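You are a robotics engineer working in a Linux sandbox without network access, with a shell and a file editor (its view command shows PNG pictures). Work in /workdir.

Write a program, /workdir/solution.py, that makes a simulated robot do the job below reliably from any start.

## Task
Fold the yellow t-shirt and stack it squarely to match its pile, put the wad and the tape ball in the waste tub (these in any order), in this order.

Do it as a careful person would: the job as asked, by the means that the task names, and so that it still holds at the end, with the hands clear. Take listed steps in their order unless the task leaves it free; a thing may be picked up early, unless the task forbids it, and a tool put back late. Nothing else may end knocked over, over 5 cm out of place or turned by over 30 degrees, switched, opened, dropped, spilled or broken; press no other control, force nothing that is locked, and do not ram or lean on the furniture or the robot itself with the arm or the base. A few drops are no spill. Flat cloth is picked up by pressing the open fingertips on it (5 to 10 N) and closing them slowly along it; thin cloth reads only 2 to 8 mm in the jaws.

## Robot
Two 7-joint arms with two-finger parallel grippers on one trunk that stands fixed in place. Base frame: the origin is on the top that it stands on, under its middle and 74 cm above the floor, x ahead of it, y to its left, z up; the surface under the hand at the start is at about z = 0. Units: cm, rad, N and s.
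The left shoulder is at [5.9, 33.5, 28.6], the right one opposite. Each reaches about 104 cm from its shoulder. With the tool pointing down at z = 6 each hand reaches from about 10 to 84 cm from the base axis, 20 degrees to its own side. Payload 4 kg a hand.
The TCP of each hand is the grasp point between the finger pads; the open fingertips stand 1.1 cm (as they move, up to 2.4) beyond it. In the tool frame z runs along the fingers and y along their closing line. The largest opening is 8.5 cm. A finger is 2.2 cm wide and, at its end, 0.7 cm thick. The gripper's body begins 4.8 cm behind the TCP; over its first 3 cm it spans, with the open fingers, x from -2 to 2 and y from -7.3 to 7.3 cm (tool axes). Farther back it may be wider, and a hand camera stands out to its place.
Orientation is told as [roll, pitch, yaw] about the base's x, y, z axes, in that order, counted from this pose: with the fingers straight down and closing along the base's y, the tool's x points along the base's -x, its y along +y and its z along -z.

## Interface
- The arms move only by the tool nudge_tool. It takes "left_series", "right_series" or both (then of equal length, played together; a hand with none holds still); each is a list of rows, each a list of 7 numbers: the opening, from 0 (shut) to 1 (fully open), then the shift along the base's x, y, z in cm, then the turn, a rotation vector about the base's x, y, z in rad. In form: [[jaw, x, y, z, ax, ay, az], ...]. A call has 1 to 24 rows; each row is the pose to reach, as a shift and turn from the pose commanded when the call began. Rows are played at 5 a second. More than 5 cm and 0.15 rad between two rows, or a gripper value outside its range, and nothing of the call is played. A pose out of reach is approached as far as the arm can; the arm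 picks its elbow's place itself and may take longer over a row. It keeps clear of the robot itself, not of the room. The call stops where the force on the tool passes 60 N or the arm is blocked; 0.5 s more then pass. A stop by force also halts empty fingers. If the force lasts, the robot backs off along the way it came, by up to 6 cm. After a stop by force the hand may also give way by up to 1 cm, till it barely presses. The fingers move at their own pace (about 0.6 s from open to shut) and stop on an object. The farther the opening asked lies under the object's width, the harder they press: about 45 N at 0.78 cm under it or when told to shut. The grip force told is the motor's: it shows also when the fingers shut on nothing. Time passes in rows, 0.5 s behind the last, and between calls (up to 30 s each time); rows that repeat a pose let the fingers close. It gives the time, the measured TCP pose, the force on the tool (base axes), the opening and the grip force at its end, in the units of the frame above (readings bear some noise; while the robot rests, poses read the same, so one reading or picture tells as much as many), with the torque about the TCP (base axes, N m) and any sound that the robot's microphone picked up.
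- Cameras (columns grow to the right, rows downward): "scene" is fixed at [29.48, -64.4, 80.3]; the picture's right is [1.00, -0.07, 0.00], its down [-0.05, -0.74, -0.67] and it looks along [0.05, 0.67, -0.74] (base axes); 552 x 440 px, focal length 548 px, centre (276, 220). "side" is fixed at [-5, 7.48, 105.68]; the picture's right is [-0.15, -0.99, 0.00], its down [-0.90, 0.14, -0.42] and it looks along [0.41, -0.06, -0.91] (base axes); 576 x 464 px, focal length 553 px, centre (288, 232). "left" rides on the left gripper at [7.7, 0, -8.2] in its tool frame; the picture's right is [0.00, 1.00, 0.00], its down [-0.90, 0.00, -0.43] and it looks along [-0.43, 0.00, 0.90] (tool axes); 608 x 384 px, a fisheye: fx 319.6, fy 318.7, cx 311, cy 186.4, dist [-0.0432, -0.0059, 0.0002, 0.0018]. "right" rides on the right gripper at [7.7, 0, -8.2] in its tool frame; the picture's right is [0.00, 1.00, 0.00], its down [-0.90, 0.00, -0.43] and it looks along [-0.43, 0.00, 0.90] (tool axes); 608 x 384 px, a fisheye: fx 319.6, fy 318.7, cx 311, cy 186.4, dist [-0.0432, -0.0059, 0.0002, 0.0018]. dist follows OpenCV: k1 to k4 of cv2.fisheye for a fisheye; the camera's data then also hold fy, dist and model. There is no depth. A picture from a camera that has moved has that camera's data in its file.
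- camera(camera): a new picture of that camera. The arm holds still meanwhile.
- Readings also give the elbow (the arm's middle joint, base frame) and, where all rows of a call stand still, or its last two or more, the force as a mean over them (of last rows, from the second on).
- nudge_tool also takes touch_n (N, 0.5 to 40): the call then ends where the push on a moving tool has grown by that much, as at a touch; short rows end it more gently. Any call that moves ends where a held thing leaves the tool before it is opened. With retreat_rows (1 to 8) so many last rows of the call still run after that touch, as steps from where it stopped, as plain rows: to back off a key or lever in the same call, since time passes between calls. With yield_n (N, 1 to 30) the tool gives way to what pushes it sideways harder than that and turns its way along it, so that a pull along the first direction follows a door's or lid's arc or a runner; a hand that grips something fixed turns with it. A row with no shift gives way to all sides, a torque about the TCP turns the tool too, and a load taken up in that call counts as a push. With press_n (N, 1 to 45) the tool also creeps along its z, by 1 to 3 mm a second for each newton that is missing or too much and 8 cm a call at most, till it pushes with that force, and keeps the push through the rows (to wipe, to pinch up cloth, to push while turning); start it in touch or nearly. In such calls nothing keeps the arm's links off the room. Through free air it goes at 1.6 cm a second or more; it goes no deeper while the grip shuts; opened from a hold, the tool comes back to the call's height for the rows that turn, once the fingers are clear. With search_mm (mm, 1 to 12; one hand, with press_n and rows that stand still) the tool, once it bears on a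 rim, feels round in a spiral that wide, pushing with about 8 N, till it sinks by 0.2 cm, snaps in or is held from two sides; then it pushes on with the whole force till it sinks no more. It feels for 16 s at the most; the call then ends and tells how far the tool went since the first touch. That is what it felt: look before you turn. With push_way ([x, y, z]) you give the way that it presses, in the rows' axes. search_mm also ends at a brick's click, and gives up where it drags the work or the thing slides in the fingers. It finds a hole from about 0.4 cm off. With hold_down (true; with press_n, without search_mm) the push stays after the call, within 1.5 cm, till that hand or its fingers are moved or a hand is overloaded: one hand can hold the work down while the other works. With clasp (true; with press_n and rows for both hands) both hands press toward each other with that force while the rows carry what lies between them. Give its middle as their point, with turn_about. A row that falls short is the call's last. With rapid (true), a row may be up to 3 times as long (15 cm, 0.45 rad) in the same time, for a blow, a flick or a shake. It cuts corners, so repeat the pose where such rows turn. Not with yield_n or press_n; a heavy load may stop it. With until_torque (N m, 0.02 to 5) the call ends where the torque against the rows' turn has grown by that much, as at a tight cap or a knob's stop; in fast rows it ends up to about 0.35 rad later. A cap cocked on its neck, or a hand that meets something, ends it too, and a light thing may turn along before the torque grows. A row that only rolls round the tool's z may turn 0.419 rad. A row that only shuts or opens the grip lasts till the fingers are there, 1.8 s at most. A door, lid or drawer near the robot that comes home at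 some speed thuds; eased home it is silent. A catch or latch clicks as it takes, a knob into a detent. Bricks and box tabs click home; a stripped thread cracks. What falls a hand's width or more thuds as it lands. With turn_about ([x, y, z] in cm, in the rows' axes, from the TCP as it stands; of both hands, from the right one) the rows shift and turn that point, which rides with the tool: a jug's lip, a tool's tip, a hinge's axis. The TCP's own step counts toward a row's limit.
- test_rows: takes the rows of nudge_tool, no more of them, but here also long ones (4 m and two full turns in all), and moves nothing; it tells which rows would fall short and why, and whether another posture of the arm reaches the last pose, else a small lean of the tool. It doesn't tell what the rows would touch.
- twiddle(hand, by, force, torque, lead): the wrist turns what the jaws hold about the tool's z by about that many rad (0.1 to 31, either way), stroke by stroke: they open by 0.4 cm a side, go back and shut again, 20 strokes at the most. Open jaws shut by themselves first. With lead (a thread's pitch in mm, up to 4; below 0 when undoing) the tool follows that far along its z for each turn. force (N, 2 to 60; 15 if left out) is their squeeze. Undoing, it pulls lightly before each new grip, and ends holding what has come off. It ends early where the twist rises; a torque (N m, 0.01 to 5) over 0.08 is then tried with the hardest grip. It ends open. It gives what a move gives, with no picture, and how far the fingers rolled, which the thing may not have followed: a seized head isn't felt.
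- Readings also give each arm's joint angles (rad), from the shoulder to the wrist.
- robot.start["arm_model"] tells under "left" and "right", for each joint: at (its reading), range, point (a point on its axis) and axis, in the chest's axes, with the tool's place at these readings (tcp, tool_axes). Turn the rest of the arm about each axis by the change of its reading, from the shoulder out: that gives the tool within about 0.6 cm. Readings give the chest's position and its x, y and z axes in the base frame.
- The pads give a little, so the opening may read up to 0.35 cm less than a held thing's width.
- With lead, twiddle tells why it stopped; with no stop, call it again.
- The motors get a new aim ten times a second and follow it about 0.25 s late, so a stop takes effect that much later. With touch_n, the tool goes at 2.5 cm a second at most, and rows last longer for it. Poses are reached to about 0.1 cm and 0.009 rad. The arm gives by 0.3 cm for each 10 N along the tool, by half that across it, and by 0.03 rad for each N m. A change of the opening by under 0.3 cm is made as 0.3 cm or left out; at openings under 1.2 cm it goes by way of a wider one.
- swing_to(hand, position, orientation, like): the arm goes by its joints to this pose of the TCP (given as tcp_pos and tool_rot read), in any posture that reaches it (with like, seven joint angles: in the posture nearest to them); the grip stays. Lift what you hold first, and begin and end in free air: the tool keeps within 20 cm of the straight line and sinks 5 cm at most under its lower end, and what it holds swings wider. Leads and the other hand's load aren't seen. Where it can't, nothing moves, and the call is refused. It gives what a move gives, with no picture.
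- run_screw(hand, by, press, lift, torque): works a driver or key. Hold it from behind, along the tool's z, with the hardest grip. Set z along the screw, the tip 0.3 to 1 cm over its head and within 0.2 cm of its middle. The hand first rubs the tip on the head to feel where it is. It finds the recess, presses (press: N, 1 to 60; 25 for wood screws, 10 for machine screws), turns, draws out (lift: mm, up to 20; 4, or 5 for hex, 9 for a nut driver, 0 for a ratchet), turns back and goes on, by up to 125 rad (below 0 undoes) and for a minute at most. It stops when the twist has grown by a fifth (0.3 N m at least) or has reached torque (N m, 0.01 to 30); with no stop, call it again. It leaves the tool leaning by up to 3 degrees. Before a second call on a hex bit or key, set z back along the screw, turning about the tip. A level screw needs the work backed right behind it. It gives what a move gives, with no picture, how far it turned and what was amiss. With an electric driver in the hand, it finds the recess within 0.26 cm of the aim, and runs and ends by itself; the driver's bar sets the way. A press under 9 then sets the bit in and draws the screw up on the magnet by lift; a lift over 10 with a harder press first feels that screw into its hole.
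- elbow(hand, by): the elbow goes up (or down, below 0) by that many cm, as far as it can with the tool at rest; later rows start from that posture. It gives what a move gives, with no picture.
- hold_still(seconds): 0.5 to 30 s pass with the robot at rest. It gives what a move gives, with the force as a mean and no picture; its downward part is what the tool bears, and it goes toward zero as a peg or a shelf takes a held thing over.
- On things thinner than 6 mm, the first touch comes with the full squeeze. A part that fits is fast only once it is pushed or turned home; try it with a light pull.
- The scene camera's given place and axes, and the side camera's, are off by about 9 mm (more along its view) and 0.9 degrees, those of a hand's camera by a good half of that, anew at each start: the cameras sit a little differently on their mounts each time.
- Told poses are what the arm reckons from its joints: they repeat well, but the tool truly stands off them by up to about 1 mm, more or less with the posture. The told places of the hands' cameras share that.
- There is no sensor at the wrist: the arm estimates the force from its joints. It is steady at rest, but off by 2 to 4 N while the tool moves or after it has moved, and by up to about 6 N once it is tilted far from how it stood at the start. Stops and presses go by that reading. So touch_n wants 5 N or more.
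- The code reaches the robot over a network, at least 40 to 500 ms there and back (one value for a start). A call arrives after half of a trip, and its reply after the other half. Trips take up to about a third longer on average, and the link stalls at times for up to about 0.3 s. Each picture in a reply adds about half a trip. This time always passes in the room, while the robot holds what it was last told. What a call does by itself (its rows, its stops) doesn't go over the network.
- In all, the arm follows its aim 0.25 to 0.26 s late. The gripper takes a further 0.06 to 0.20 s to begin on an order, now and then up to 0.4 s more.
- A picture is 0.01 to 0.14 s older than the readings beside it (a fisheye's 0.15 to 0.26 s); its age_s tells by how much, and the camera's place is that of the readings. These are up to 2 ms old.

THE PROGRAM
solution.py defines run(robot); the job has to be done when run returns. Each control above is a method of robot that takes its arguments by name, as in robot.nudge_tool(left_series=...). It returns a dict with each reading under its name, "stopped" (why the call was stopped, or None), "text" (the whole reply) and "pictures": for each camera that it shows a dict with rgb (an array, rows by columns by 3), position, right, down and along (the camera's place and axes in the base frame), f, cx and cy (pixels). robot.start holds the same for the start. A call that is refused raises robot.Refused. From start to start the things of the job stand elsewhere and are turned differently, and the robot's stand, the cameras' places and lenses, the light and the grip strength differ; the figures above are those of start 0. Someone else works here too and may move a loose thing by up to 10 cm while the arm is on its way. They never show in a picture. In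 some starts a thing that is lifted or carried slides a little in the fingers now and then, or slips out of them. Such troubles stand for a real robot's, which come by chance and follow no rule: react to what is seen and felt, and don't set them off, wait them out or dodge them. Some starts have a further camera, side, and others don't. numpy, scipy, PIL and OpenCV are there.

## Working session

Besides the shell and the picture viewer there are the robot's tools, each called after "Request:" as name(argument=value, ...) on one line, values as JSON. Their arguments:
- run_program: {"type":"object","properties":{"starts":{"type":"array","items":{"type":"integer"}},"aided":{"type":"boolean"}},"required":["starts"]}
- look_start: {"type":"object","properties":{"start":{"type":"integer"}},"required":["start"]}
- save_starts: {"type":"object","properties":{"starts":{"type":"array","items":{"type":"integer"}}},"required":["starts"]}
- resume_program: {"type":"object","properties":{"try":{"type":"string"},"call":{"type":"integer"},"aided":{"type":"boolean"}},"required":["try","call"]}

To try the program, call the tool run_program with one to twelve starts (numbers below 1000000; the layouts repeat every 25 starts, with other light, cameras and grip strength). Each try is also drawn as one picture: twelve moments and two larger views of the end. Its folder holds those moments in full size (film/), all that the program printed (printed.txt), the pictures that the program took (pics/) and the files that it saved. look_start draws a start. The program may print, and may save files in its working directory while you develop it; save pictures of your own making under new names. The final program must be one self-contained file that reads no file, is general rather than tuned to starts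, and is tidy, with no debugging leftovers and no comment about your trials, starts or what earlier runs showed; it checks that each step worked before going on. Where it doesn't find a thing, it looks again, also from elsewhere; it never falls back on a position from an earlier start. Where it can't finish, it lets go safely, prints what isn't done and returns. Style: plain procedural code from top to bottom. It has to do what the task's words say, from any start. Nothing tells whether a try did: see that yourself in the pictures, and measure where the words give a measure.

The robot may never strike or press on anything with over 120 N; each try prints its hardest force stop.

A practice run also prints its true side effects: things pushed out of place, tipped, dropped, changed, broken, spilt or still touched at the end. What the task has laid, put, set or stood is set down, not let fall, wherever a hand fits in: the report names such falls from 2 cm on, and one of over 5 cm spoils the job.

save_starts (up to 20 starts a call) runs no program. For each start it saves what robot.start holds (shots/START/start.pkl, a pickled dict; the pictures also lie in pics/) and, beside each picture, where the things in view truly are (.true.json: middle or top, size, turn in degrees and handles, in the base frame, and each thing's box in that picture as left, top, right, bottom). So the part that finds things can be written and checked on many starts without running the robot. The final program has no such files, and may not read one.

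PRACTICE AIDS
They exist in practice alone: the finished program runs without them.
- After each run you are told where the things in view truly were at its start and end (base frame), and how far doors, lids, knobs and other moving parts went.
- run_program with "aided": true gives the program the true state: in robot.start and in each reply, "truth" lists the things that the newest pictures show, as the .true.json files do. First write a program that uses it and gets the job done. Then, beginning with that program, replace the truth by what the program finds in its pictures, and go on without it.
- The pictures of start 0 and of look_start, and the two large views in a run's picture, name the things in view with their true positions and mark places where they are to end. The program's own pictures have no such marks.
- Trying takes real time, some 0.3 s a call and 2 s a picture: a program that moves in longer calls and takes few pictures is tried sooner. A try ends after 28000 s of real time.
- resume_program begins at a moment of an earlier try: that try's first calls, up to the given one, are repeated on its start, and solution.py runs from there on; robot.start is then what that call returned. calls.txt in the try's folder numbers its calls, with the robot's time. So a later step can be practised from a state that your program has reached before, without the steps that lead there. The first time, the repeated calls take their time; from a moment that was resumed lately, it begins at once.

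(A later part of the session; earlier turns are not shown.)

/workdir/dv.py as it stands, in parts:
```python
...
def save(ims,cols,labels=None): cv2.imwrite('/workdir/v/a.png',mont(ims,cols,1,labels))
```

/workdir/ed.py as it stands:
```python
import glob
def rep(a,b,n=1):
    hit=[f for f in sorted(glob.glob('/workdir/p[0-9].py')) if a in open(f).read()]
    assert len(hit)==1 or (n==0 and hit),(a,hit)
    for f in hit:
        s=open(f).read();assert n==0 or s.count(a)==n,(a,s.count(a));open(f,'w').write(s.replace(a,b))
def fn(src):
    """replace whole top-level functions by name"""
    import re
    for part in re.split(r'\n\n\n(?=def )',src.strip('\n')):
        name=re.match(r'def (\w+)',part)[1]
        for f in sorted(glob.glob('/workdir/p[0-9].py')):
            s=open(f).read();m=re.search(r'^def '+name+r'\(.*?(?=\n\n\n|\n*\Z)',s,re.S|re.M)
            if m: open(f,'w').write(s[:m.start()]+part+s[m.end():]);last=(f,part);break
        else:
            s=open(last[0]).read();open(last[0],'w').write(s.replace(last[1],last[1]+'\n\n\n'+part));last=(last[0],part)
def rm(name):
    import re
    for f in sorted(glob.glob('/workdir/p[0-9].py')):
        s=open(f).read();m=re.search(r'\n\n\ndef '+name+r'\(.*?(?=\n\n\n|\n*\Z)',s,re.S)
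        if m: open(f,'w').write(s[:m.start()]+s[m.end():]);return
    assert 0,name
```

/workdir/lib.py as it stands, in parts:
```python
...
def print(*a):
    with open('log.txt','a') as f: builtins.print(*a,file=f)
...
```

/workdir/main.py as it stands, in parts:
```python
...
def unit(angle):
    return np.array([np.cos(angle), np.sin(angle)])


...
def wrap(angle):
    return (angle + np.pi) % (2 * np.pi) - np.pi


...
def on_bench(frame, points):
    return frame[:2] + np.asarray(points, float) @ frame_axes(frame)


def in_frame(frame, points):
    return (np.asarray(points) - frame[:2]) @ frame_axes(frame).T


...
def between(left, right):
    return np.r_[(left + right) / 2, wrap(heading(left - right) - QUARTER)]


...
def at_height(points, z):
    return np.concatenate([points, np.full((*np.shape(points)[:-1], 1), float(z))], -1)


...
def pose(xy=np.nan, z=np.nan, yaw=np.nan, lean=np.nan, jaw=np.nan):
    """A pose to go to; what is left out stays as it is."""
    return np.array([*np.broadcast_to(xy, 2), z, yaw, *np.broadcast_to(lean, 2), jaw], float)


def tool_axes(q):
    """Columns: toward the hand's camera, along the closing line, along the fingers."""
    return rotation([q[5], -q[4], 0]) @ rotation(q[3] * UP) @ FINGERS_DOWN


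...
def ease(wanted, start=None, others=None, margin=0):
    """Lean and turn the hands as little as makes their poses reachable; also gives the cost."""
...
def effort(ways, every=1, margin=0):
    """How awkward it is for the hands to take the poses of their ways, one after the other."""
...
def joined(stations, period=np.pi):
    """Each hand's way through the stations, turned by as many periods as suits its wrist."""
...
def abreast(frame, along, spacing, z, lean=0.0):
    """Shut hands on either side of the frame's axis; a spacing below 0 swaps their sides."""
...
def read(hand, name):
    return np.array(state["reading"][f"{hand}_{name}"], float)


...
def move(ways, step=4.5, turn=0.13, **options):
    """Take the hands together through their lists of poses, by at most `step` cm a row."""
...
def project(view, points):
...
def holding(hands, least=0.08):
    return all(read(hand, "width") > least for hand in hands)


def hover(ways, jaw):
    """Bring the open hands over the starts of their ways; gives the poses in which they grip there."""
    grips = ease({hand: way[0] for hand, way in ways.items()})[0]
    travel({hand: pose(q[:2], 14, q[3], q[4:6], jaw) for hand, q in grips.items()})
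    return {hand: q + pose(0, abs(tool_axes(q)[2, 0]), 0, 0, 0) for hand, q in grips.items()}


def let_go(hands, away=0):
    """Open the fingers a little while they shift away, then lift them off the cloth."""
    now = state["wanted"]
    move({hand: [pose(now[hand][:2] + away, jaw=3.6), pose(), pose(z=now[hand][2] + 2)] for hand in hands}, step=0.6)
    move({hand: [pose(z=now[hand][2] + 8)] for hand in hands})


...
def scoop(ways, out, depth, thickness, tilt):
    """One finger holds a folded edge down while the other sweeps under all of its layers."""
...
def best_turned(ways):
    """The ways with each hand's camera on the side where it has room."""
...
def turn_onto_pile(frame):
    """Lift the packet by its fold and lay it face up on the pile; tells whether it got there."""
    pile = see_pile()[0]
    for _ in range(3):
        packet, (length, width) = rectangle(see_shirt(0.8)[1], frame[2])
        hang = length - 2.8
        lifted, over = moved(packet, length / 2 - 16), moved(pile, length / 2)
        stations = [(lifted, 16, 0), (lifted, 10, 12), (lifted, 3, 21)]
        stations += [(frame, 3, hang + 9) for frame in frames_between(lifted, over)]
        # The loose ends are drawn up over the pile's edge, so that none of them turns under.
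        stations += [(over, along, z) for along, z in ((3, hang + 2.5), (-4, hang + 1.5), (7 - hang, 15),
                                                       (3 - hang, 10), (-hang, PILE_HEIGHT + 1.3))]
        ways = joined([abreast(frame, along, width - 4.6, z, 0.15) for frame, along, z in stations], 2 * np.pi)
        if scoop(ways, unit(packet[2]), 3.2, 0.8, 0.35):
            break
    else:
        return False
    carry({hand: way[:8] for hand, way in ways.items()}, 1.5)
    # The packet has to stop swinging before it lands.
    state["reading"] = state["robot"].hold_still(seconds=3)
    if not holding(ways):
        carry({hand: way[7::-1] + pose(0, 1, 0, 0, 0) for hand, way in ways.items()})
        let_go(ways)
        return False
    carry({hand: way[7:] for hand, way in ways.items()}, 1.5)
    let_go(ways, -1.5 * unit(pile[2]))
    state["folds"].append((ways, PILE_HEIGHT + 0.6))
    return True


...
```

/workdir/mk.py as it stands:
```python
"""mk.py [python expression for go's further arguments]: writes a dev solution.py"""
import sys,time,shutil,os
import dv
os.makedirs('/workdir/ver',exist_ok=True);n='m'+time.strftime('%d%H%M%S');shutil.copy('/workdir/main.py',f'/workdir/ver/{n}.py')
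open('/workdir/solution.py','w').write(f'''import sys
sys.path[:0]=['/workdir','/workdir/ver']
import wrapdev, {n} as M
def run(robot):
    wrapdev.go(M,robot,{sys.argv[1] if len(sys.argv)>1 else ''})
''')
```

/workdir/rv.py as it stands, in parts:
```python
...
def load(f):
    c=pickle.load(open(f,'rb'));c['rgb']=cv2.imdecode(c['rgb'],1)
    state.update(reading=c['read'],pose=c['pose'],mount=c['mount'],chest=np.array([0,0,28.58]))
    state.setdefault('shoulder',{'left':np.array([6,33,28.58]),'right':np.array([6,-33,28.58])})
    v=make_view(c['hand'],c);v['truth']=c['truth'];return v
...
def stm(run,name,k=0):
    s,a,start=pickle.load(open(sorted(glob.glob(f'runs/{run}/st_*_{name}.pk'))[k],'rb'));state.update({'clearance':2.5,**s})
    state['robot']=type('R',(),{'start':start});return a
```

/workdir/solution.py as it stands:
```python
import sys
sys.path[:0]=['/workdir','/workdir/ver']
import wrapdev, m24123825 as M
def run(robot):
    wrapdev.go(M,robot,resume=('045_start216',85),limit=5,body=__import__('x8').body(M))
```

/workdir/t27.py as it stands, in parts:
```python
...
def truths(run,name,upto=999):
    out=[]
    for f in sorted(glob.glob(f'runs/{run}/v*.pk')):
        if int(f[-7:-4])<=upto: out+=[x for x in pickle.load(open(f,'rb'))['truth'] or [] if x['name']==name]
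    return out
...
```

```bash
cd /workdir && cat > t42.py <<'E'
"""scoop geometry as planned: finger corner heights for each run"""
from t27 import *
np.set_printoptions(precision=2)
for r in sys.argv[1:]:
  for d in sorted(glob.glob(f'runs/{r}*')):
    run=d[5:];L=open(d+'/log.txt').read()
    if 'covers_pile' not in L: continue
    stm(run,'covers_pile');ways=state['folds'][-1][0];pile=state['pile'][0]
    b=truths(run,'yellow t-shirt')[-1];g1=between(ways['left'][-1,:2],ways['right'][-1,:2])
    g0=between(ways['left'][0,:2],ways['right'][0,:2]);out=unit(g0[2])
    n=int(re.findall(r'scoop.*#(\d+)',L)[-1]);a=truths(run,'yellow t-shirt',n)[-1]
    got=[]
    def travel(goals): state['wanted'].update(goals);state['pose'].update(ease(goals)[0])
    M.travel=travel;M.play=lambda steps,**k:got.extend(steps);M.holding=lambda *a:True
    M.scoop(ways,out,3.2,.8,.35)
    s=f"{run[1:3]} {run[9:]:3} skew {in_frame(g1,b['neck'][:2])[1]-in_frame(g0,a['neck'][:2])[1]:5.1f} len {in_frame(g1,b['neck'][:2])[0]+in_frame(g0,a['neck'][:2])[0]:5.1f} w "+re.findall(r'scoop.*(\[.*\])',L)[-1].ljust(12)
    for h in HANDS:
        Q=np.array([x[h] for x in got]);q=Q[(Q[:,6]>4.39)][-1];A=tool_axes(q)
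        s+=f" | {h[0]} dyaw {wrap(q[3]-ways[h][0,3]):5.2f} tilt {-A[:2,2]@out:5.2f} lean {A[2,0]:5.2f} ytilt {A[2,1]:5.2f} z {q[2]:4.2f} end {tool_axes(Q[-1])[2,0]:5.2f}"
    print(s)
E
python t42.py 045 04[0-2] 03[6-9]
```

```text
45 205 skew  -0.3 len  -2.0 w [0.76, 0.79] | l dyaw -0.00 tilt  0.34 lean -0.26 ytilt -0.34 z 1.08 end -0.26 | r dyaw -0.01 tilt  0.35 lean  0.10 ytilt  0.35 z 0.92 end  0.10
45 207 skew   0.2 len  -1.7 w [0.83, 0.83] | l dyaw -0.00 tilt  0.34 lean -0.20 ytilt -0.34 z 1.02 end -0.20 | r dyaw -0.00 tilt  0.35 lean  0.08 ytilt  0.35 z 0.90 end  0.08
45 208 skew   0.5 len  -1.6 w [0.73, 0.76] | l dyaw -0.28 tilt  0.44 lean -0.33 ytilt -0.37 z 1.06 end -0.33 | r dyaw  0.00 tilt  0.34 lean -0.15 ytilt  0.34 z 0.96 end -0.15
45 213 skew   0.3 len  -2.1 w [0.81, 0.68] | l dyaw  0.00 tilt  0.34 lean -0.17 ytilt -0.34 z 0.99 end -0.17 | r dyaw -0.40 tilt  0.20 lean -0.10 ytilt  0.26 z 0.85 end -0.09
45 216 skew   3.2 len  -0.9 w [0.76, 0.67] | l dyaw  0.00 tilt  0.34 lean -0.28 ytilt -0.34 z 1.10 end -0.28 | r dyaw -0.15 tilt -0.01 lean  0.14 ytilt -0.03 z 0.98 end  0.15
45 225 skew   1.5 len  -1.9 w [0.76, 0.84] | l dyaw -0.00 tilt  0.34 lean -0.28 ytilt -0.34 z 1.10 end -0.28 | r dyaw -0.00 tilt  0.35 lean  0.17 ytilt  0.35 z 0.99 end  0.17
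40 22  skew   2.5 len  -2.0 w [0.77, 0.77] | l dyaw  0.00 tilt  0.34 lean -0.15 ytilt -0.34 z 0.96 end -0.15 | r dyaw  0.00 tilt  0.35 lean -0.08 ytilt  0.35 z 0.90 end -0.08
41 22  skew   1.7 len  -1.6 w [0.8, 0.83]  | l dyaw  0.00 tilt  0.34 lean -0.15 ytilt -0.34 z 0.96 end -0.15 | r dyaw  0.00 tilt  0.35 lean -0.08 ytilt  0.35 z 0.90 end -0.08
42 22  skew   1.5 len  -1.8 w [0.8, 0.8]   | l dyaw  0.00 tilt  0.34 lean -0.15 ytilt -0.34 z 0.96 end -0.15 | r dyaw  0.00 tilt  0.35 lean -0.08 ytilt  0.35 z 0.90 end -0.08Traceback (most recent call last):
  File "/workdir/t42.py", line 8, in <module>
    stm(run,'covers_pile');ways=state['folds'][-1][0];pile=state['pile'][0]
    ~~~^^^^^^^^^^^^^^^^^^^
  File "/workdir/rv.py", line 16, in stm
    s,a,start=pickle.load(open(sorted(glob.glob(f'runs/{run}/st_*_{name}.pk'))[k],'rb'));state.update({'clearance':2.5,**s})
                               ~~~~~~~~~~~~~~~~~~~~~~~~~~~~~~~~~~~~~~~~~~~~~~~^^^
IndexError: list index out of range
```

```bash
cd /workdir && ls runs/*/h2.pk && cat > t43.py <<'E'
from rv import *
ims=[]
for r in sys.argv[2:]:
  for n in sys.argv[1]:
    ps,P,t,m,pile=pickle.load(open(f'runs/{r}/h{n}.pk','rb'))
    state['mount']=m
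    for h in HANDS:
        p=ps[h];v={'hand':h,'place':np.array(p['position']),'lens':p,'axes':np.array([p['right'],p['down'],p['along']])}
        g=np.dstack(np.meshgrid(np.arange(16,-16,-1/10),np.arange(16,-16,-1/10)))[...,::-1]
        px=project(v,at_height(on_bench(pile[0],g),4.7));im=cv2.remap(p['rgb'],px,None,cv2.INTER_LINEAR)[...,::-1].copy()
        f=lambda X:np.int32((16-in_frame(pile[0],X)[...,::-1])*10)
        cv2.polylines(im,[f(box(pile[0],np.array([22.9,18.9])))],True,(0,0,255));cv2.circle(im,f(np.array(t['neck'][:2])).tolist(),3,(255,0,0),-1)
        ims.append(im)
    ims.append(cv2.resize(ps['scene']['rgb'][...,::-1],(400,320)))
save(ims,3)
E
python t43.py 2 046_start216 042_start22 040_start22
```

```text
runs/040_start22/h2.pk
runs/041_start22/h2.pk
runs/042_start22/h2.pk
runs/046_start216/h2.pk
```

View /workdir/v/a.png

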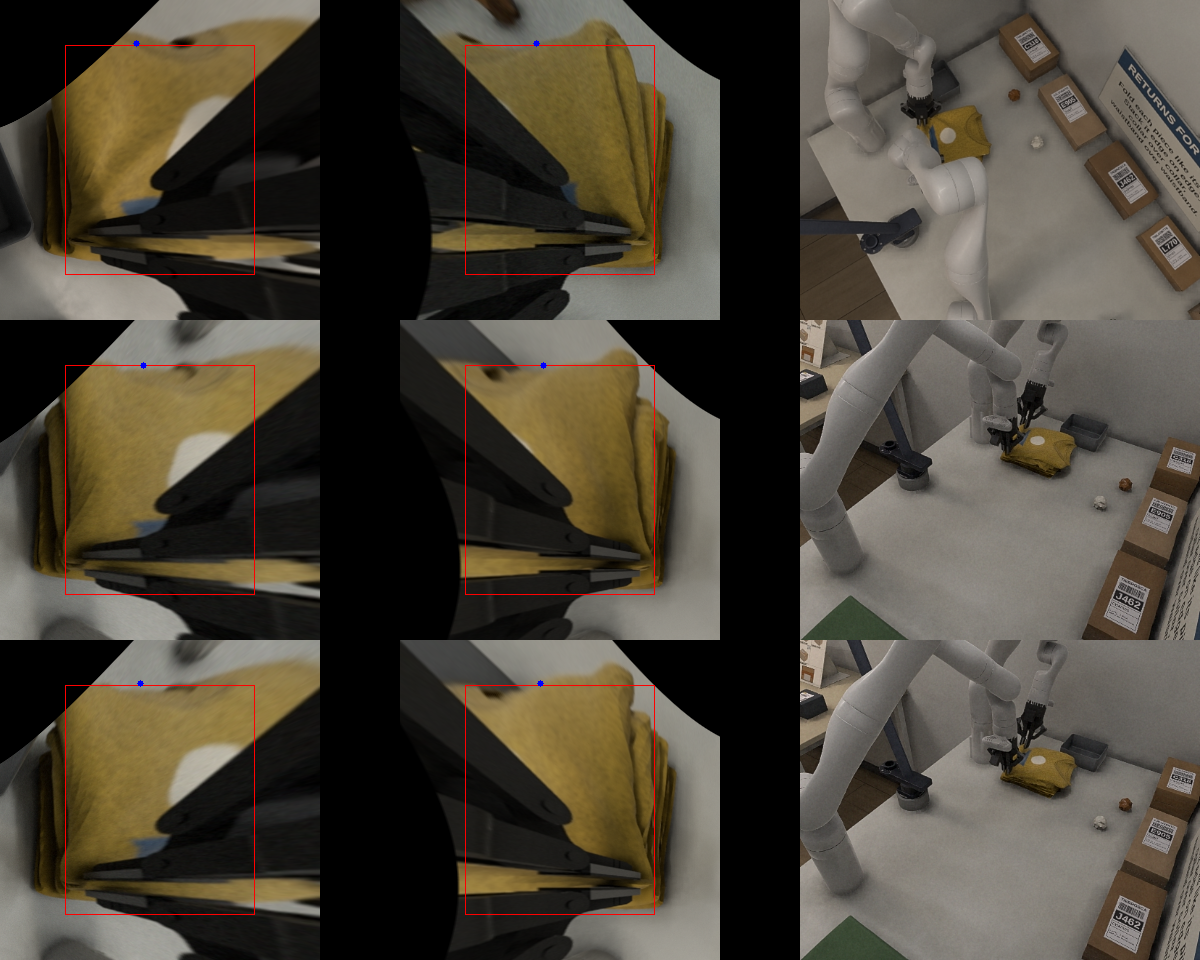

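```bash
cd /workdir && for r in 040 041 042; do grep 'SNAP\|nudge' runs/${r}_start22/log.txt | cut -c1-200 | sed 's/ e\[[^]]*\]//g'; echo; done | head -60; python t33.py 01 042_start22
```

```text
    #89 nudge 1 t=374 | [38.2  5.4 16.4] F[ 0.  0. -1.] w4.45 j7 -1.9 | [ 35.3 -10.6  16.4] F[0. 0. 0.] w4.42 j7 -2.3
    #90 nudge 15 t=378 | [36.2  5.7  3.3] F[2. 2. 3.] w0.77 j7 -1.7 | [ 33.5 -10.2   3.1] F[2. 2. 6.] w0.77 j7 -1.9
SNAP before carry neck [-18.9   0.4] 0.2 corners [  0.1 -10.    1.4   0.7   9.6   2.1 -18.    9.3   0.6 -18.1  -9.    0.8]
    #94 nudge 24 t=385 | [33.5 25.6 30.8] F[ 1. -0. -3.] w0.7 j7 -1.6 | [33.1  9.2 30.9] F[-2.  0. -0.] w0.64 j7 -2.5
    #95 nudge 8 t=387 | [41.5 43.3 30.7] F[ 2. -1. -1.] w0.7 j7 -1.1 | [43.5 26.7 30.8] F[-1.  1. -0.] w0.64 j7 -2.4
SNAP before carry neck [1.7 0.9] 7.6 corners [-6.4 -8.4 12.6  2.1 -9.1 15.6  1.3  9.2 22.3 -3.9  9.4 10.7]
    #100 nudge 18 t=396 | [19.3 40.5  7.9] F[4. 1. 1.] w0.7 j7 -0.1 | [21.4 23.8  7.9] F[0. 1. 2.] w0.64 j7 -2.7
SNAP before release neck [20.1  1.9] 4.2 corners [-0.  -9.7  5.2 20.  -7.8  4.9 18.6 10.8  4.4 -0.2  9.7  5.9]
    #104 nudge 4 t=399 | [17.6 40.1 17.7] F[ 3.  1. -4.] w3.04 j7 -0.8 | [19.8 23.6 17.8] F[-1.  1.  2.] w3.04 j7 -2.7
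SNAP released neck [21.1  2.7] 4.4 corners [ 0.3 -8.7  5.5 21.4 -6.9  5.1 19.3 11.4  4.1 -1.3  9.5  5.5]
    #110 nudge 1 t=418 | [28.8 27.2 39.5] F[ 3.  3. -2.] w8.51 j7 -2.1 | [ 44.  -33.   20.4] F[ 0.  2. -1.] w3.04 j7 0.0

    #89 nudge 1 t=373 | [38.   5.5 16.4] F[ 1.  1. -0.] w4.45 j7 -1.9 | [ 35.3 -10.5  16.4] F[-1. -1. -0.] w4.42 j7 -2.3
    #90 nudge 15 t=377 | [36.2  5.8  3.2] F[5. 2. 5.] w0.8 j7 -1.7 | [ 33.5 -10.1   3.1] F[1. 1. 4.] w0.83 j7 -1.9
SNAP before carry neck [-18.9   0.4] 0.2 corners [  0.2  -9.9   1.4   0.8   9.6   2.1 -18.    9.3   0.6 -18.1  -9.    0.8]
    #94 nudge 24 t=384 | [33.3 25.6 30.9] F[ 0. -1. -4.] w0.77 j7 -1.6 | [33.1  9.2 30.9] F[-1. -0. -0.] w0.7 j7 -2.5
    #95 nudge 8 t=386 | [41.5 43.2 30.8] F[ 4.  0. -1.] w0.7 j7 -1.1 | [43.6 26.6 30.8] F[-1.  0. -1.] w0.7 j7 -2.4
SNAP before carry neck [1.6 1.1] 7.6 corners [-3.7 -9.2 11.9  2.  -8.6 17.8  1.2  9.7 11.1 -4.  10.  11.2]
    #100 nudge 18 t=396 | [19.3 40.5  7.8] F[5. 2. 3.] w0.77 j7 -0.1 | [21.3 23.9  8. ] F[-1.  1.  1.] w0.77 j7 -2.7
SNAP before release neck [20.1  1.8] 4.2 corners [ -0.2 -10.    5.8  19.7  -7.7   4.6  18.6  10.8   4.4  -0.2   9.8   6. ]
    #104 nudge 9 t=399 | [17.7 40.5  9.6] F[ 3.  2. -5.] w3.58 j7 -0.2 | [19.8 23.6  9.8] F[-0.  0.  0.] w3.58 j7 -2.7
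    #105 nudge 2 t=400 | [17.7 40.1 17.8] F[ 3.  1. -4.] w3.58 j7 -0.7 | [19.9 23.6 17.9] F[-0. -0. -0.] w3.58 j7 -2.7
SNAP released neck [21.3  2.1] 4.3 corners [-0.5 -8.7  5.8 21.2 -7.6  4.7 19.8 10.9  4.3 -0.5  9.6  5.5]
    #111 nudge 1 t=419 | [28.7 27.2 39.5] F[ 3.  1. -2.] w8.51 j7 -2.1 | [ 44.  -33.   20.4] F[1. 0. 1.] w3.58 j7 -0.0

    #89 nudge 1 t=373 | [38.1  5.5 16.4] F[1. 0. 0.] w4.45 j7 -1.9 | [ 35.3 -10.5  16.4] F[-1. -2. -0.] w4.42 j7 -2.3
    #90 nudge 15 t=377 | [36.3  5.8  3.2] F[3. 2. 3.] w0.8 j7 -1.7 | [ 33.5 -10.1   3.1] F[1. 1. 5.] w0.8 j7 -1.9
SNAP before carry neck [-18.9   0.3] 0.2 corners [  0.3 -10.    1.3   0.8   9.7   2.1 -17.9   9.2   0.6 -18.   -9.2   0.8]
    #94 nudge 24 t=384 | [25.2  7.8 28.3] F[ 3. -1. -3.] w0.7 j7 -2.1 | [22.3 -8.4 28.3] F[-1. -1. -1.] w0.67 j7 -2.6
    #95 nudge 24 t=390 | [36.4 32.2 30.8] F[ 2. -0. -4.] w0.7 j7 -1.4 | [37.1 15.8 30.9] F[-0. -0.  1.] w0.67 j7 -2.5
    #96 nudge 10 t=393 | [41.5 43.2 30.8] F[ 3. -1. -2.] w0.7 j7 -1.1 | [43.6 26.6 30.8] F[ 1.  0. -1.] w0.67 j7 -2.4
SNAP before carry neck [1.6 1. ] 7.6 corners [-5.8 -8.9 12.3  2.2 -8.8 14.3  1.3  9.4 12.4 -3.8  9.8 10.8]
    #101 nudge 24 t=403 | [23.4 40.6 14.1] F[ 3.  1. -2.] w0.7 j7 -0.8 | [25.6 24.4 14. ] F[-2. -0. -0.] w0.67 j7 -2.6
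    #102 nudge 6 t=405 | [19.3 40.6  7.9] F[4. 1. 2.] w0.77 j7 -0.0 | [21.3 23.8  7.9] F[1. 1. 3.] w0.67 j7 -2.7
SNAP before release neck [19.9  1.7] 4.3 corners [-0.  -9.8  5.3 19.7 -8.   5.1 18.6 10.6  4.8 -0.2  9.8  6. ]
    #106 nudge 9 t=408 | [17.8 40.5  9.6] F[ 2.  1. -4.] w3.55 j7 -0.1 | [19.8 23.6  9.9] F[-1.  0.  0.] w3.58 j7 -2.7
    #107 nudge 2 t=410 | [17.6 40.1 17.8] F[ 3.  1. -2.] w3.55 j7 -0.8 | [19.8 23.7 17.9] F[-0.  2.  0.] w3.58 j7 -2.7
SNAP released neck [21.3  1.8] 4.4 corners [ 0.2 -9.2  5.3 21.2 -8.   5.1 19.9 10.6  4.7 -0.6  9.5  5.4]
    #113 nudge 1 t=428 | [28.7 27.2 39.4] F[ 2.  2. -2.] w8.48 j7 -2.1 | [ 44.  -32.9  20.4] F[-0.  0. -1.] w3.58 j7 -0.0
```

View /workdir/v/a.png

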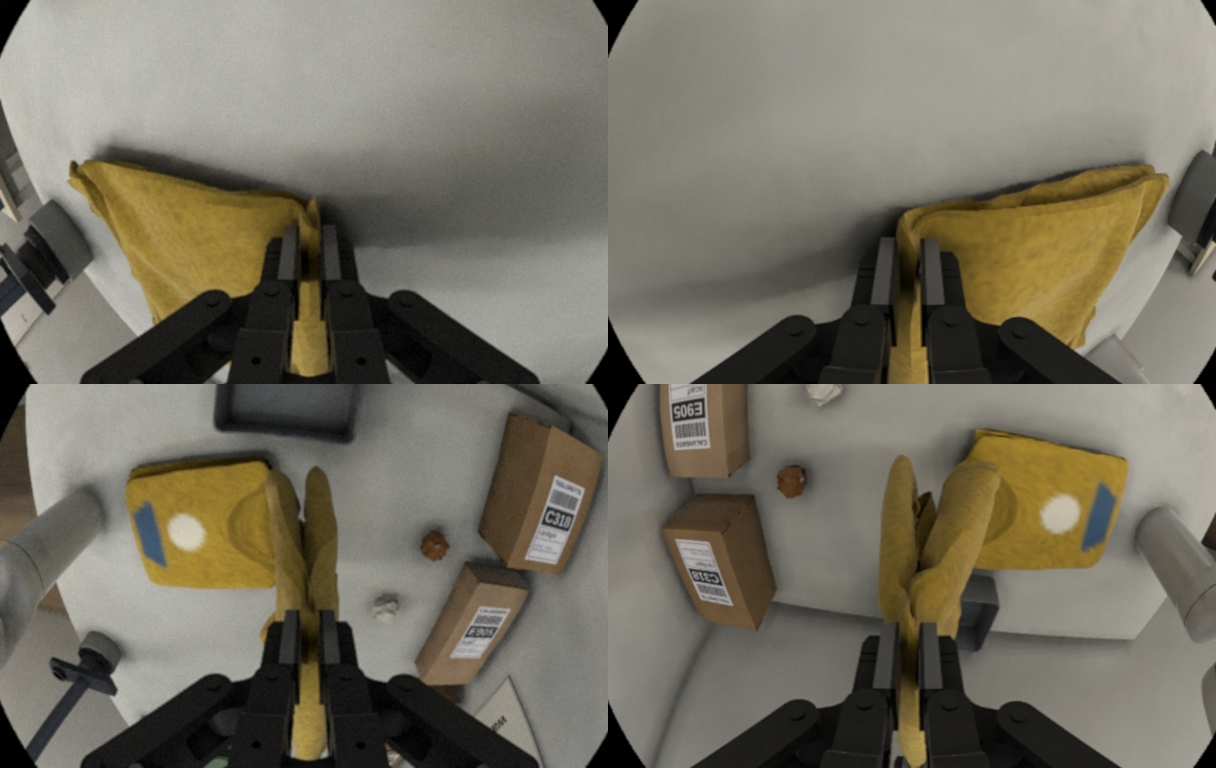

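```bash
cd /workdir && cat > t44.py <<'E'
from t27 import *
from multiprocessing import Pool
np.set_printoptions(precision=2)
def one(d):
    run=d[5:]
    try: stm(run,'covers_pile')
    except Exception: return None
    ways=state['folds'][-1][0]
    g0=between(ways['left'][0,:2],ways['right'][0,:2]);out=unit(g0[2])
    for w in ways.values(): w[0,4:6]-=.35*out
    s=run[1:3]+' '+run[9:].ljust(4)
    for W in (ways,best_turned(ways)):
        e,c=ease({h:w[0] for h,w in W.items()})
        s+=f" || {effort(W,6):4.1f} "+' '.join(f"{'T' if abs(W[h][0,3]-ways[h][0,3])>1 else '.'}{(e[h]-W[h][0])[3:6]} {abs(tool_axes(e[h])[2,1]):.2f}" for h in HANDS)
        if W is ways and effort(W,6)<.5: break
    return s
with Pool(6) as p:
    for s in p.map(one,[d for r in sys.argv[1:] for d in sorted(glob.glob(f'runs/{r}*'))]):
        if s: print(s)
E
OMP_NUM_THREADS=1 python t44.py 02[7-9] 03 045
```

```text
27 10   ||  0.5 .[0. 0. 0.] 0.34 .[0. 0. 0.] 0.34 ||  0.5 .[0. 0. 0.] 0.34 .[0. 0. 0.] 0.34
27 33   ||  0.9 .[0. 0. 0.] 0.34 .[0. 0. 0.] 0.34 ||  0.9 .[0. 0. 0.] 0.34 .[0. 0. 0.] 0.34
27 7    ||  0.9 .[0. 0. 0.] 0.34 .[0. 0. 0.] 0.34 ||  0.9 .[0. 0. 0.] 0.34 .[0. 0. 0.] 0.34
34 14   ||  1.1 .[0. 0. 0.] 0.34 .[0. 0. 0.] 0.34 ||  1.1 .[0. 0. 0.] 0.34 .[0. 0. 0.] 0.34
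34 15   ||  0.4 .[0. 0. 0.] 0.34 .[0. 0. 0.] 0.34
34 19   ||  0.2 .[0. 0. 0.] 0.34 .[0. 0. 0.] 0.34
34 20   ||  0.8 .[0. 0. 0.] 0.34 .[0. 0. 0.] 0.34 ||  0.8 .[0. 0. 0.] 0.34 .[0. 0. 0.] 0.34
34 37   ||  0.7 .[0. 0. 0.] 0.34 .[-0.3  -0.06 -0.01] 0.32 ||  0.7 .[0. 0. 0.] 0.34 .[-0.3  -0.06 -0.01] 0.32
34 43   ||  1.5 .[ 0.   -0.05  0.02] 0.34 .[-0.31 -0.21  0.06] 0.28 ||  0.5 .[ 0.02 -0.14  0.06] 0.34 T[ 0.04 -0.21  0.06] 0.32
35 19   ||  0.2 .[0. 0. 0.] 0.34 .[0. 0. 0.] 0.34
35 22   ||  0.3 .[0. 0. 0.] 0.34 .[0. 0. 0.] 0.34
35 23   ||  0.9 .[0. 0. 0.] 0.34 .[0. 0. 0.] 0.34 ||  0.9 .[0. 0. 0.] 0.34 .[0. 0. 0.] 0.34
35 24   ||  0.3 .[0. 0. 0.] 0.34 .[0. 0. 0.] 0.34
35 38   ||  1.8 .[-0. -0. -0.] 0.34 .[-0.42 -0.06 -0.02] 0.31 ||  2.6 .[ 0.19 -0.29  0.04] 0.31 T[ 0.13 -0.33  0.07] 0.26
37 38   ||  2.2 .[0. 0. 0.] 0.34 .[-0.47 -0.04 -0.07] 0.31 ||  2.2 .[0. 0. 0.] 0.34 .[-0.47 -0.04 -0.07] 0.31
38 21   ||  0.4 .[0. 0. 0.] 0.34 .[ 0.   -0.01 -0.01] 0.34
38 22   ||  0.3 .[0. 0. 0.] 0.34 .[0. 0. 0.] 0.34
38 24   ||  0.3 .[0. 0. 0.] 0.34 .[0. 0. 0.] 0.34
38 38   ||  2.5 .[-0. -0. -0.] 0.34 .[-0.5  -0.05 -0.04] 0.31 ||  3.3 .[ 0.29 -0.35  0.01] 0.30 T[ 0.19 -0.39  0.06] 0.25
38 62   ||  0.3 .[-0.01 -0.21  0.03] 0.33 .[0. 0. 0.] 0.34
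45 205  ||  0.7 .[0. 0. 0.] 0.34 .[0. 0. 0.] 0.34 ||  0.7 .[0. 0. 0.] 0.34 .[0. 0. 0.] 0.34
45 207  ||  1.0 .[0. 0. 0.] 0.34 .[0. 0. 0.] 0.34 ||  1.0 .[0. 0. 0.] 0.34 .[0. 0. 0.] 0.34
45 208  ||  0.9 .[0. 0. 0.] 0.34 .[0. 0. 0.] 0.34 ||  0.9 .[0. 0. 0.] 0.34 .[0. 0. 0.] 0.34
45 213  ||  2.9 .[-0. -0. -0.] 0.34 .[-0.53 -0.06 -0.04] 0.30 ||  2.9 .[ 0.16 -0.39  0.1 ] 0.31 T[ 0.19 -0.39  0.06] 0.25
45 216  || 10.8 .[ 0.   -0.07 -0.06] 0.34 .[-0.38 -0.06 -0.42] 0.00 ||  0.4 .[ 0.   -0.16 -0.12] 0.34 T[-0.   -0.13 -0.1 ] 0.35
45 225  ||  1.0 .[0. 0. 0.] 0.34 .[ 0.   -0.06 -0.06] 0.35 ||  1.0 .[0. 0. 0.] 0.34 .[ 0.   -0.06 -0.06] 0.35
```

```bash
cd /workdir && mkdir -p bak/r046 && cp p?.py bak/r046/ && python - <<'E'
from ed import *
fn('''
def scoop(ways, out, depth, thickness):
    """One finger holds a folded edge down while the other, lower one sweeps under all of its layers."""
    sweeps = {}
    for hand, q in hover(ways, depth + 1.2).items():
        closing = tool_axes(q)[:, 1] * np.sign(tool_axes(q)[:2, 1] @ out)
        sweep = []
        for jaw in [*np.arange(depth + 1.2, 1.3, -0.5), 0, 0, 0]:
            half = max(jaw, 1) / 2
            drawn_back = 5.7 - np.sqrt(5.7 ** 2 - (half - 0.6) ** 2)
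            z = max(0.05 - (half + 0.7) * closing[2], thickness + half * closing[2]) - drawn_back
            sweep.append(q + pose((half - depth) * closing[:2], z, 0, 0, jaw))
        sweeps[hand] = [sweep[0] + pose(0, z, 0, 0, 0) for z in (5, 1)] + sweep
    move(sweeps)
    if holding(ways, 0.7 * thickness):
        return True
    let_go(ways, 2 * out)
    return False
''')
rep('''        ways = joined([abreast(frame, along, width - 4.6, z, 0.15) for frame, along, z in stations], 2 * np.pi)
        if scoop(ways, unit(packet[2]), 3.2, 0.8, 0.35):''','''        ways = joined([abreast(frame, along, 13.2, z, 0.15) for frame, along, z in stations], 2 * np.pi)
        for way in ways.values():
            way[0, 4:6] -= 0.35 * unit(packet[2])
        if effort(ways, 6) > 4:
            ways = best_turned(ways)
        if scoop(ways, unit(packet[2]), 3.2, 0.8):''')
E
python mk.py "resume=('038_start22',80),limit=5,body=__import__('x8').body(M)"
```

```text
(no output)
```

Request:
resume_program(try="038_start22", call=80, aided=true)

```text
start 22: the program ran to its end; ended at 424 s after 34 calls; force stops 0; side effects: none; picture: runs/047_start22/film.png
truly, at the start (base frame, cm): yellow t-shirt middle [34.4, -18.8, 3.2], its own corners (two of the hem, then the upper outer ends) [[26.5, -19.2, 0.1], [33.7, -18.4, 0.1], [39.3, -28.7, 0.1], [28.9, -11.1, 0.1]], the middle of its top edge [42.8, -21.0, 0.5], 21% lying open; wad middle [56.3, 22.1, 1.8], turned 22.0 degrees; waste tub top [38.0, 52.7, 0.4], turned -90.0 degrees; tape ball middle [60.2, 34.3, 1.7], turned -128.0 degrees; folded yellow t-shirt middle [28.7, 33.0, 3.1], turned -83.0 degrees; folded yellow t-shirt middle [28.7, 33.8, 1.0], turned -85.0 degrees; waste tub middle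 [38.0, 52.7, 3.0], turned -90.0 degrees; returned parcel middle [72.6, -8.0, 3.8], turned -89.0 degrees; returned parcel middle [72.6, 47.0, 5.0], turned -88.0 degrees; returned parcel middle [72.6, 20.0, 3.0], turned -91.0 degrees
truly, at the end (base frame, cm): yellow t-shirt middle [28.3, 33.4, 5.4], its own corners (two of the hem, then the upper outer ends) [[36.2, 40.0, 4.8], [36.7, 29.2, 5.5], [34.5, 27.5, 5.5], [29.5, 40.6, 5.3]], the middle of its top edge [40.2, 35.8, 4.1], 30% lying open; wad middle [56.3, 22.1, 1.8], turned 22.0 degrees; waste tub top [38.0, 52.7, 0.4], turned -90.0 degrees; tape ball middle [60.2, 34.3, 1.7], turned -128.0 degrees; green shorts middle [30.0, -54.2, 4.0], its own corners (two of the hem, then the upper outer ends) [[35.7, -72.6, 3.3], [37.3, -70.8, 4.2], [45.3, -59.5, 3.3], [45.3, -60.5, 4.3]], the middle of its top edge [46.1, -41.5, 4.9], 33% lying open; folded green shorts middle [32.4, -56.9, 2.4], turned -89.0 degrees; folded green shorts middle [30.4, -57.2, 0.8], turned -91.0 degrees; returned parcel middle [72.6, -35.0, 2.8], turned -88.0 degrees; folded yellow t-shirt middle [28.7, 33.0, 3.1], turned -83.0 degrees; folded yellow t-shirt middle [28.7, 33.8, 1.0], turned -85.0 degrees; returned parcel middle [72.6, -8.0, 3.8], turned -89.0 degrees; returned parcel middle [72.6, -62.0, 5.5], turned -91.0 degrees
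```

```bash
cd /workdir; grep 'SNAP\|nudge' runs/047_start22/log.txt | cut -c1-200 | sed 's/ e\[[^]]*\]//g'; python t33.py 012 047_start22; python mk.py "resume=('045_start216',85),limit=5,body=__import__('x8').body(M)"
```

```text
    #89 nudge 1 t=370 | [38.7  4.1 16.2] F[ 0.  1. -0.] w4.45 j7 -1.8 | [36.2 -9.7 16.2] F[2. 1. 2.] w4.42 j7 -1.9
    #90 nudge 13 t=374 | [36.3  4.6  3.2] F[4. 2. 5.] w0.83 j7 -1.7 | [33.8 -9.1  3.2] F[2. 2. 5.] w0.83 j7 -1.8
SNAP before carry neck [-19.1   0.1] 0.2 corners [  0.8  -9.7   1.8   0.4   9.9   0.3 -18.3   9.1   0.6 -18.2  -9.3   0.9]
    #94 nudge 24 t=380 | [25.   6.5 28.2] F[ 2.  3. -3.] w0.77 j7 -2.2 | [22.6 -7.2 28.3] F[1. 0. 0.] w0.7 j7 -2.7
    #95 nudge 24 t=386 | [36.5 31.  30.8] F[ 0.  0. -0.] w0.77 j7 -1.5 | [37.  17.1 30.8] F[-1.  0. -0.] w0.7 j7 -2.5
    #96 nudge 10 t=388 | [41.6 42.  30.8] F[ 1. -1. -2.] w0.77 j7 -1.1 | [43.4 27.8 30.8] F[-1.  1. -0.] w0.7 j7 -2.4
SNAP before carry neck [1.8 1. ] 7.4 corners [-3.  -8.5 12.2  2.7 -8.2 10.2  1.6  9.5 12.1 -3.7  9.3 10.6]
    #101 nudge 24 t=399 | [23.6 39.4 14.1] F[ 4.  2. -3.] w0.77 j7 -0.9 | [25.5 25.6 13.9] F[ 1. -0.  0.] w0.7 j7 -2.6
    #102 nudge 6 t=400 | [19.6 39.4  7.8] F[ 5. -0.  4.] w0.77 j7 -0.0 | [21.3 25.1  8. ] F[2. 1. 4.] w0.77 j7 -2.6
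SNAP before release neck [20.3  1.1] 4.0 corners [ 0.1 -9.8  6.2 19.7 -8.7  4.8 19.1 10.   4.4 -0.9  9.1  5. ]
    #106 nudge 9 t=404 | [17.9 39.3  9.5] F[ 2. -0. -3.] w3.58 j7 -0.1 | [19.6 24.8  9.7] F[-0.  1.  1.] w3.68 j7 -2.6
    #107 nudge 2 t=405 | [17.9 39.  17.8] F[-0.  0. -2.] w3.58 j7 -0.7 | [19.6 24.9 17.8] F[ 0. -2. -2.] w3.68 j7 -2.7
SNAP released neck [21.8  1.1] 4.1 corners [ 0.5 -9.3  5.5 21.3 -8.7  4.8 20.6 10.1  4.4 -0.5  9.4  5.4]
    #113 nudge 1 t=424 | [28.8 27.2 39.5] F[ 2.  3. -2.] w8.51 j7 -2.1 | [ 44.  -33.   20.4] F[ 0.  1. -1.] w3.68 j7 0.0
```

View /workdir/v/a.png

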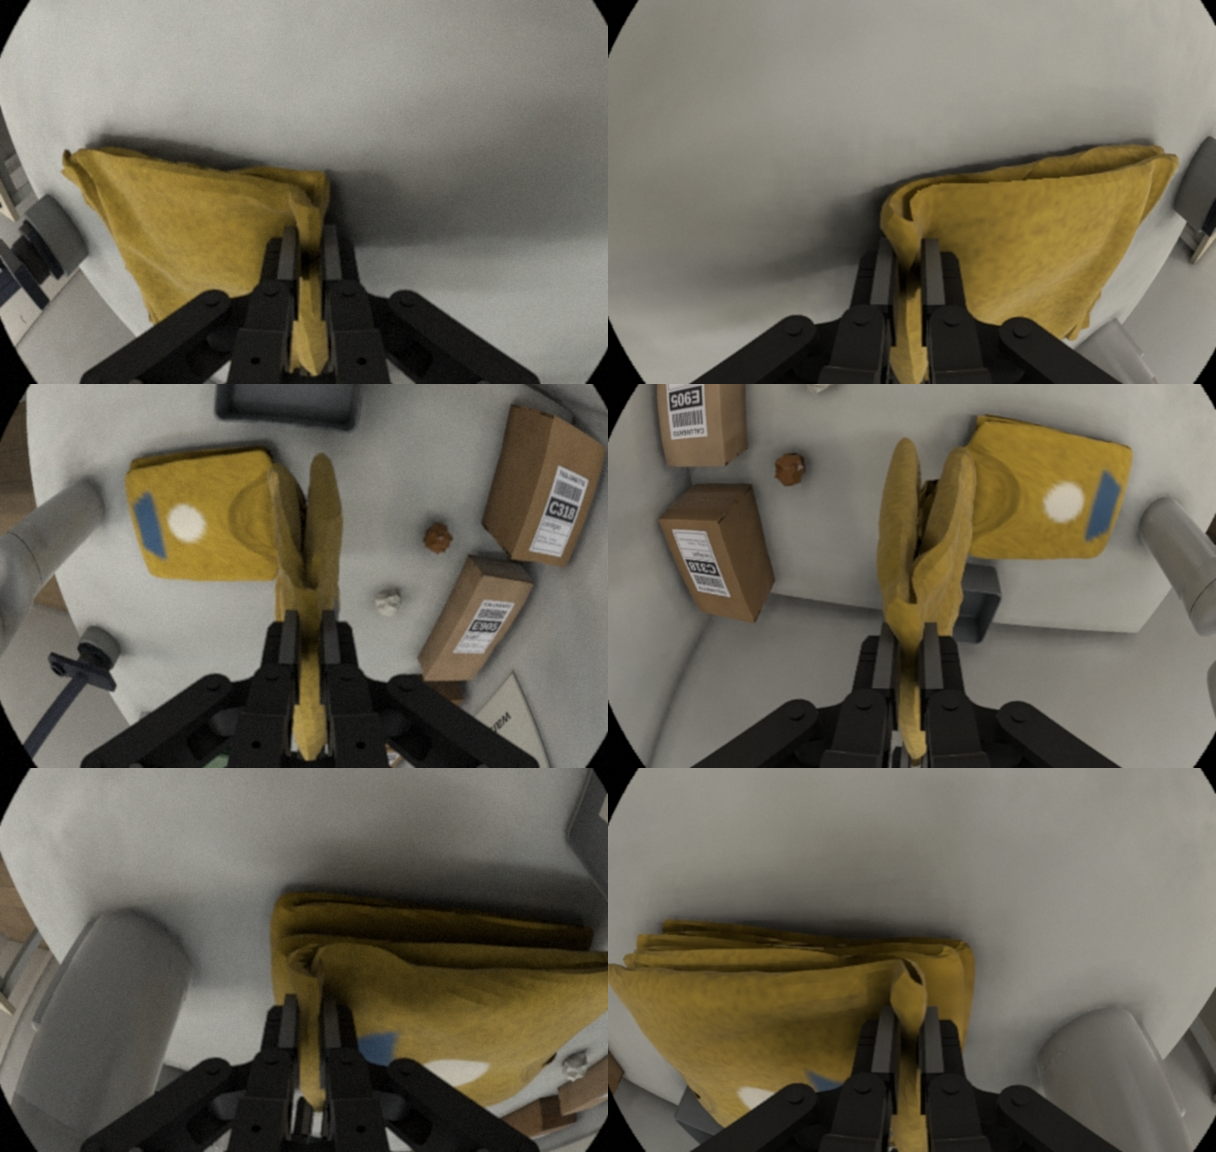

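Request:
resume_program(try="045_start216", call=85, aided=true)

```text
start 216: the program ran to its end; ended at 427 s after 35 calls; force stops 0; side effects: none; picture: runs/048_start216/film.png
truly, at the start (base frame, cm): yellow t-shirt middle [34.4, -34.2, 3.2], its own corners (two of the hem, then the upper outer ends) [[26.6, -35.2, 0.1], [33.7, -33.9, 0.1], [40.0, -43.8, 0.1], [28.4, -26.9, 0.1]], the middle of its top edge [43.0, -36.0, 0.5], 20% lying open; wad middle [52.4, 2.5, 1.8], turned 148.0 degrees; waste tub top [33.0, 37.7, 0.4], turned -90.0 degrees; tape ball middle [55.0, 20.9, 1.7], turned 157.0 degrees; folded yellow t-shirt middle [27.5, 16.7, 3.1], turned -113.0 degrees; folded yellow t-shirt middle [27.3, 17.6, 1.0], turned -115.0 degrees; returned parcel middle [67.6, -23.0, 3.8], turned -89.0 degrees; waste tub middle [33.0, 37.7, 3.0], turned -90.0 degrees; returned parcel middle [67.6, 5.0, 3.0], turned -91.0 degrees; returned parcel middle [67.6, 32.0, 5.0], turned -88.0 degrees
truly, at the end (base frame, cm): yellow t-shirt middle [27.3, 17.4, 5.5], its own corners (two of the hem, then the upper outer ends) [[38.1, 19.9, 5.3], [33.9, 9.7, 4.8], [26.9, 13.5, 5.1], [31.4, 17.9, 4.9]], the middle of its top edge [37.5, 12.8, 4.3], 29% lying open; wad middle [52.4, 2.5, 1.8], turned 148.0 degrees; waste tub top [33.0, 37.7, 0.4], turned -90.0 degrees; tape ball middle [55.0, 20.9, 1.7], turned 157.0 degrees; returned parcel middle [67.6, -23.0, 3.8], turned -89.0 degrees; returned parcel middle [67.6, -50.0, 2.8], turned -88.0 degrees; folded yellow t-shirt middle [27.5, 16.7, 3.1], turned -113.0 degrees; folded yellow t-shirt middle [27.3, 17.6, 1.0], turned -115.0 degrees; green shorts middle [25.1, -69.2,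 4.0], its own corners (two of the hem, then the upper outer ends) [[30.8, -87.6, 3.3], [32.3, -85.8, 4.2], [40.4, -74.4, 3.3], [40.3, -75.5, 4.3]], the middle of its top edge [41.1, -56.5, 4.9], 33% lying open
```

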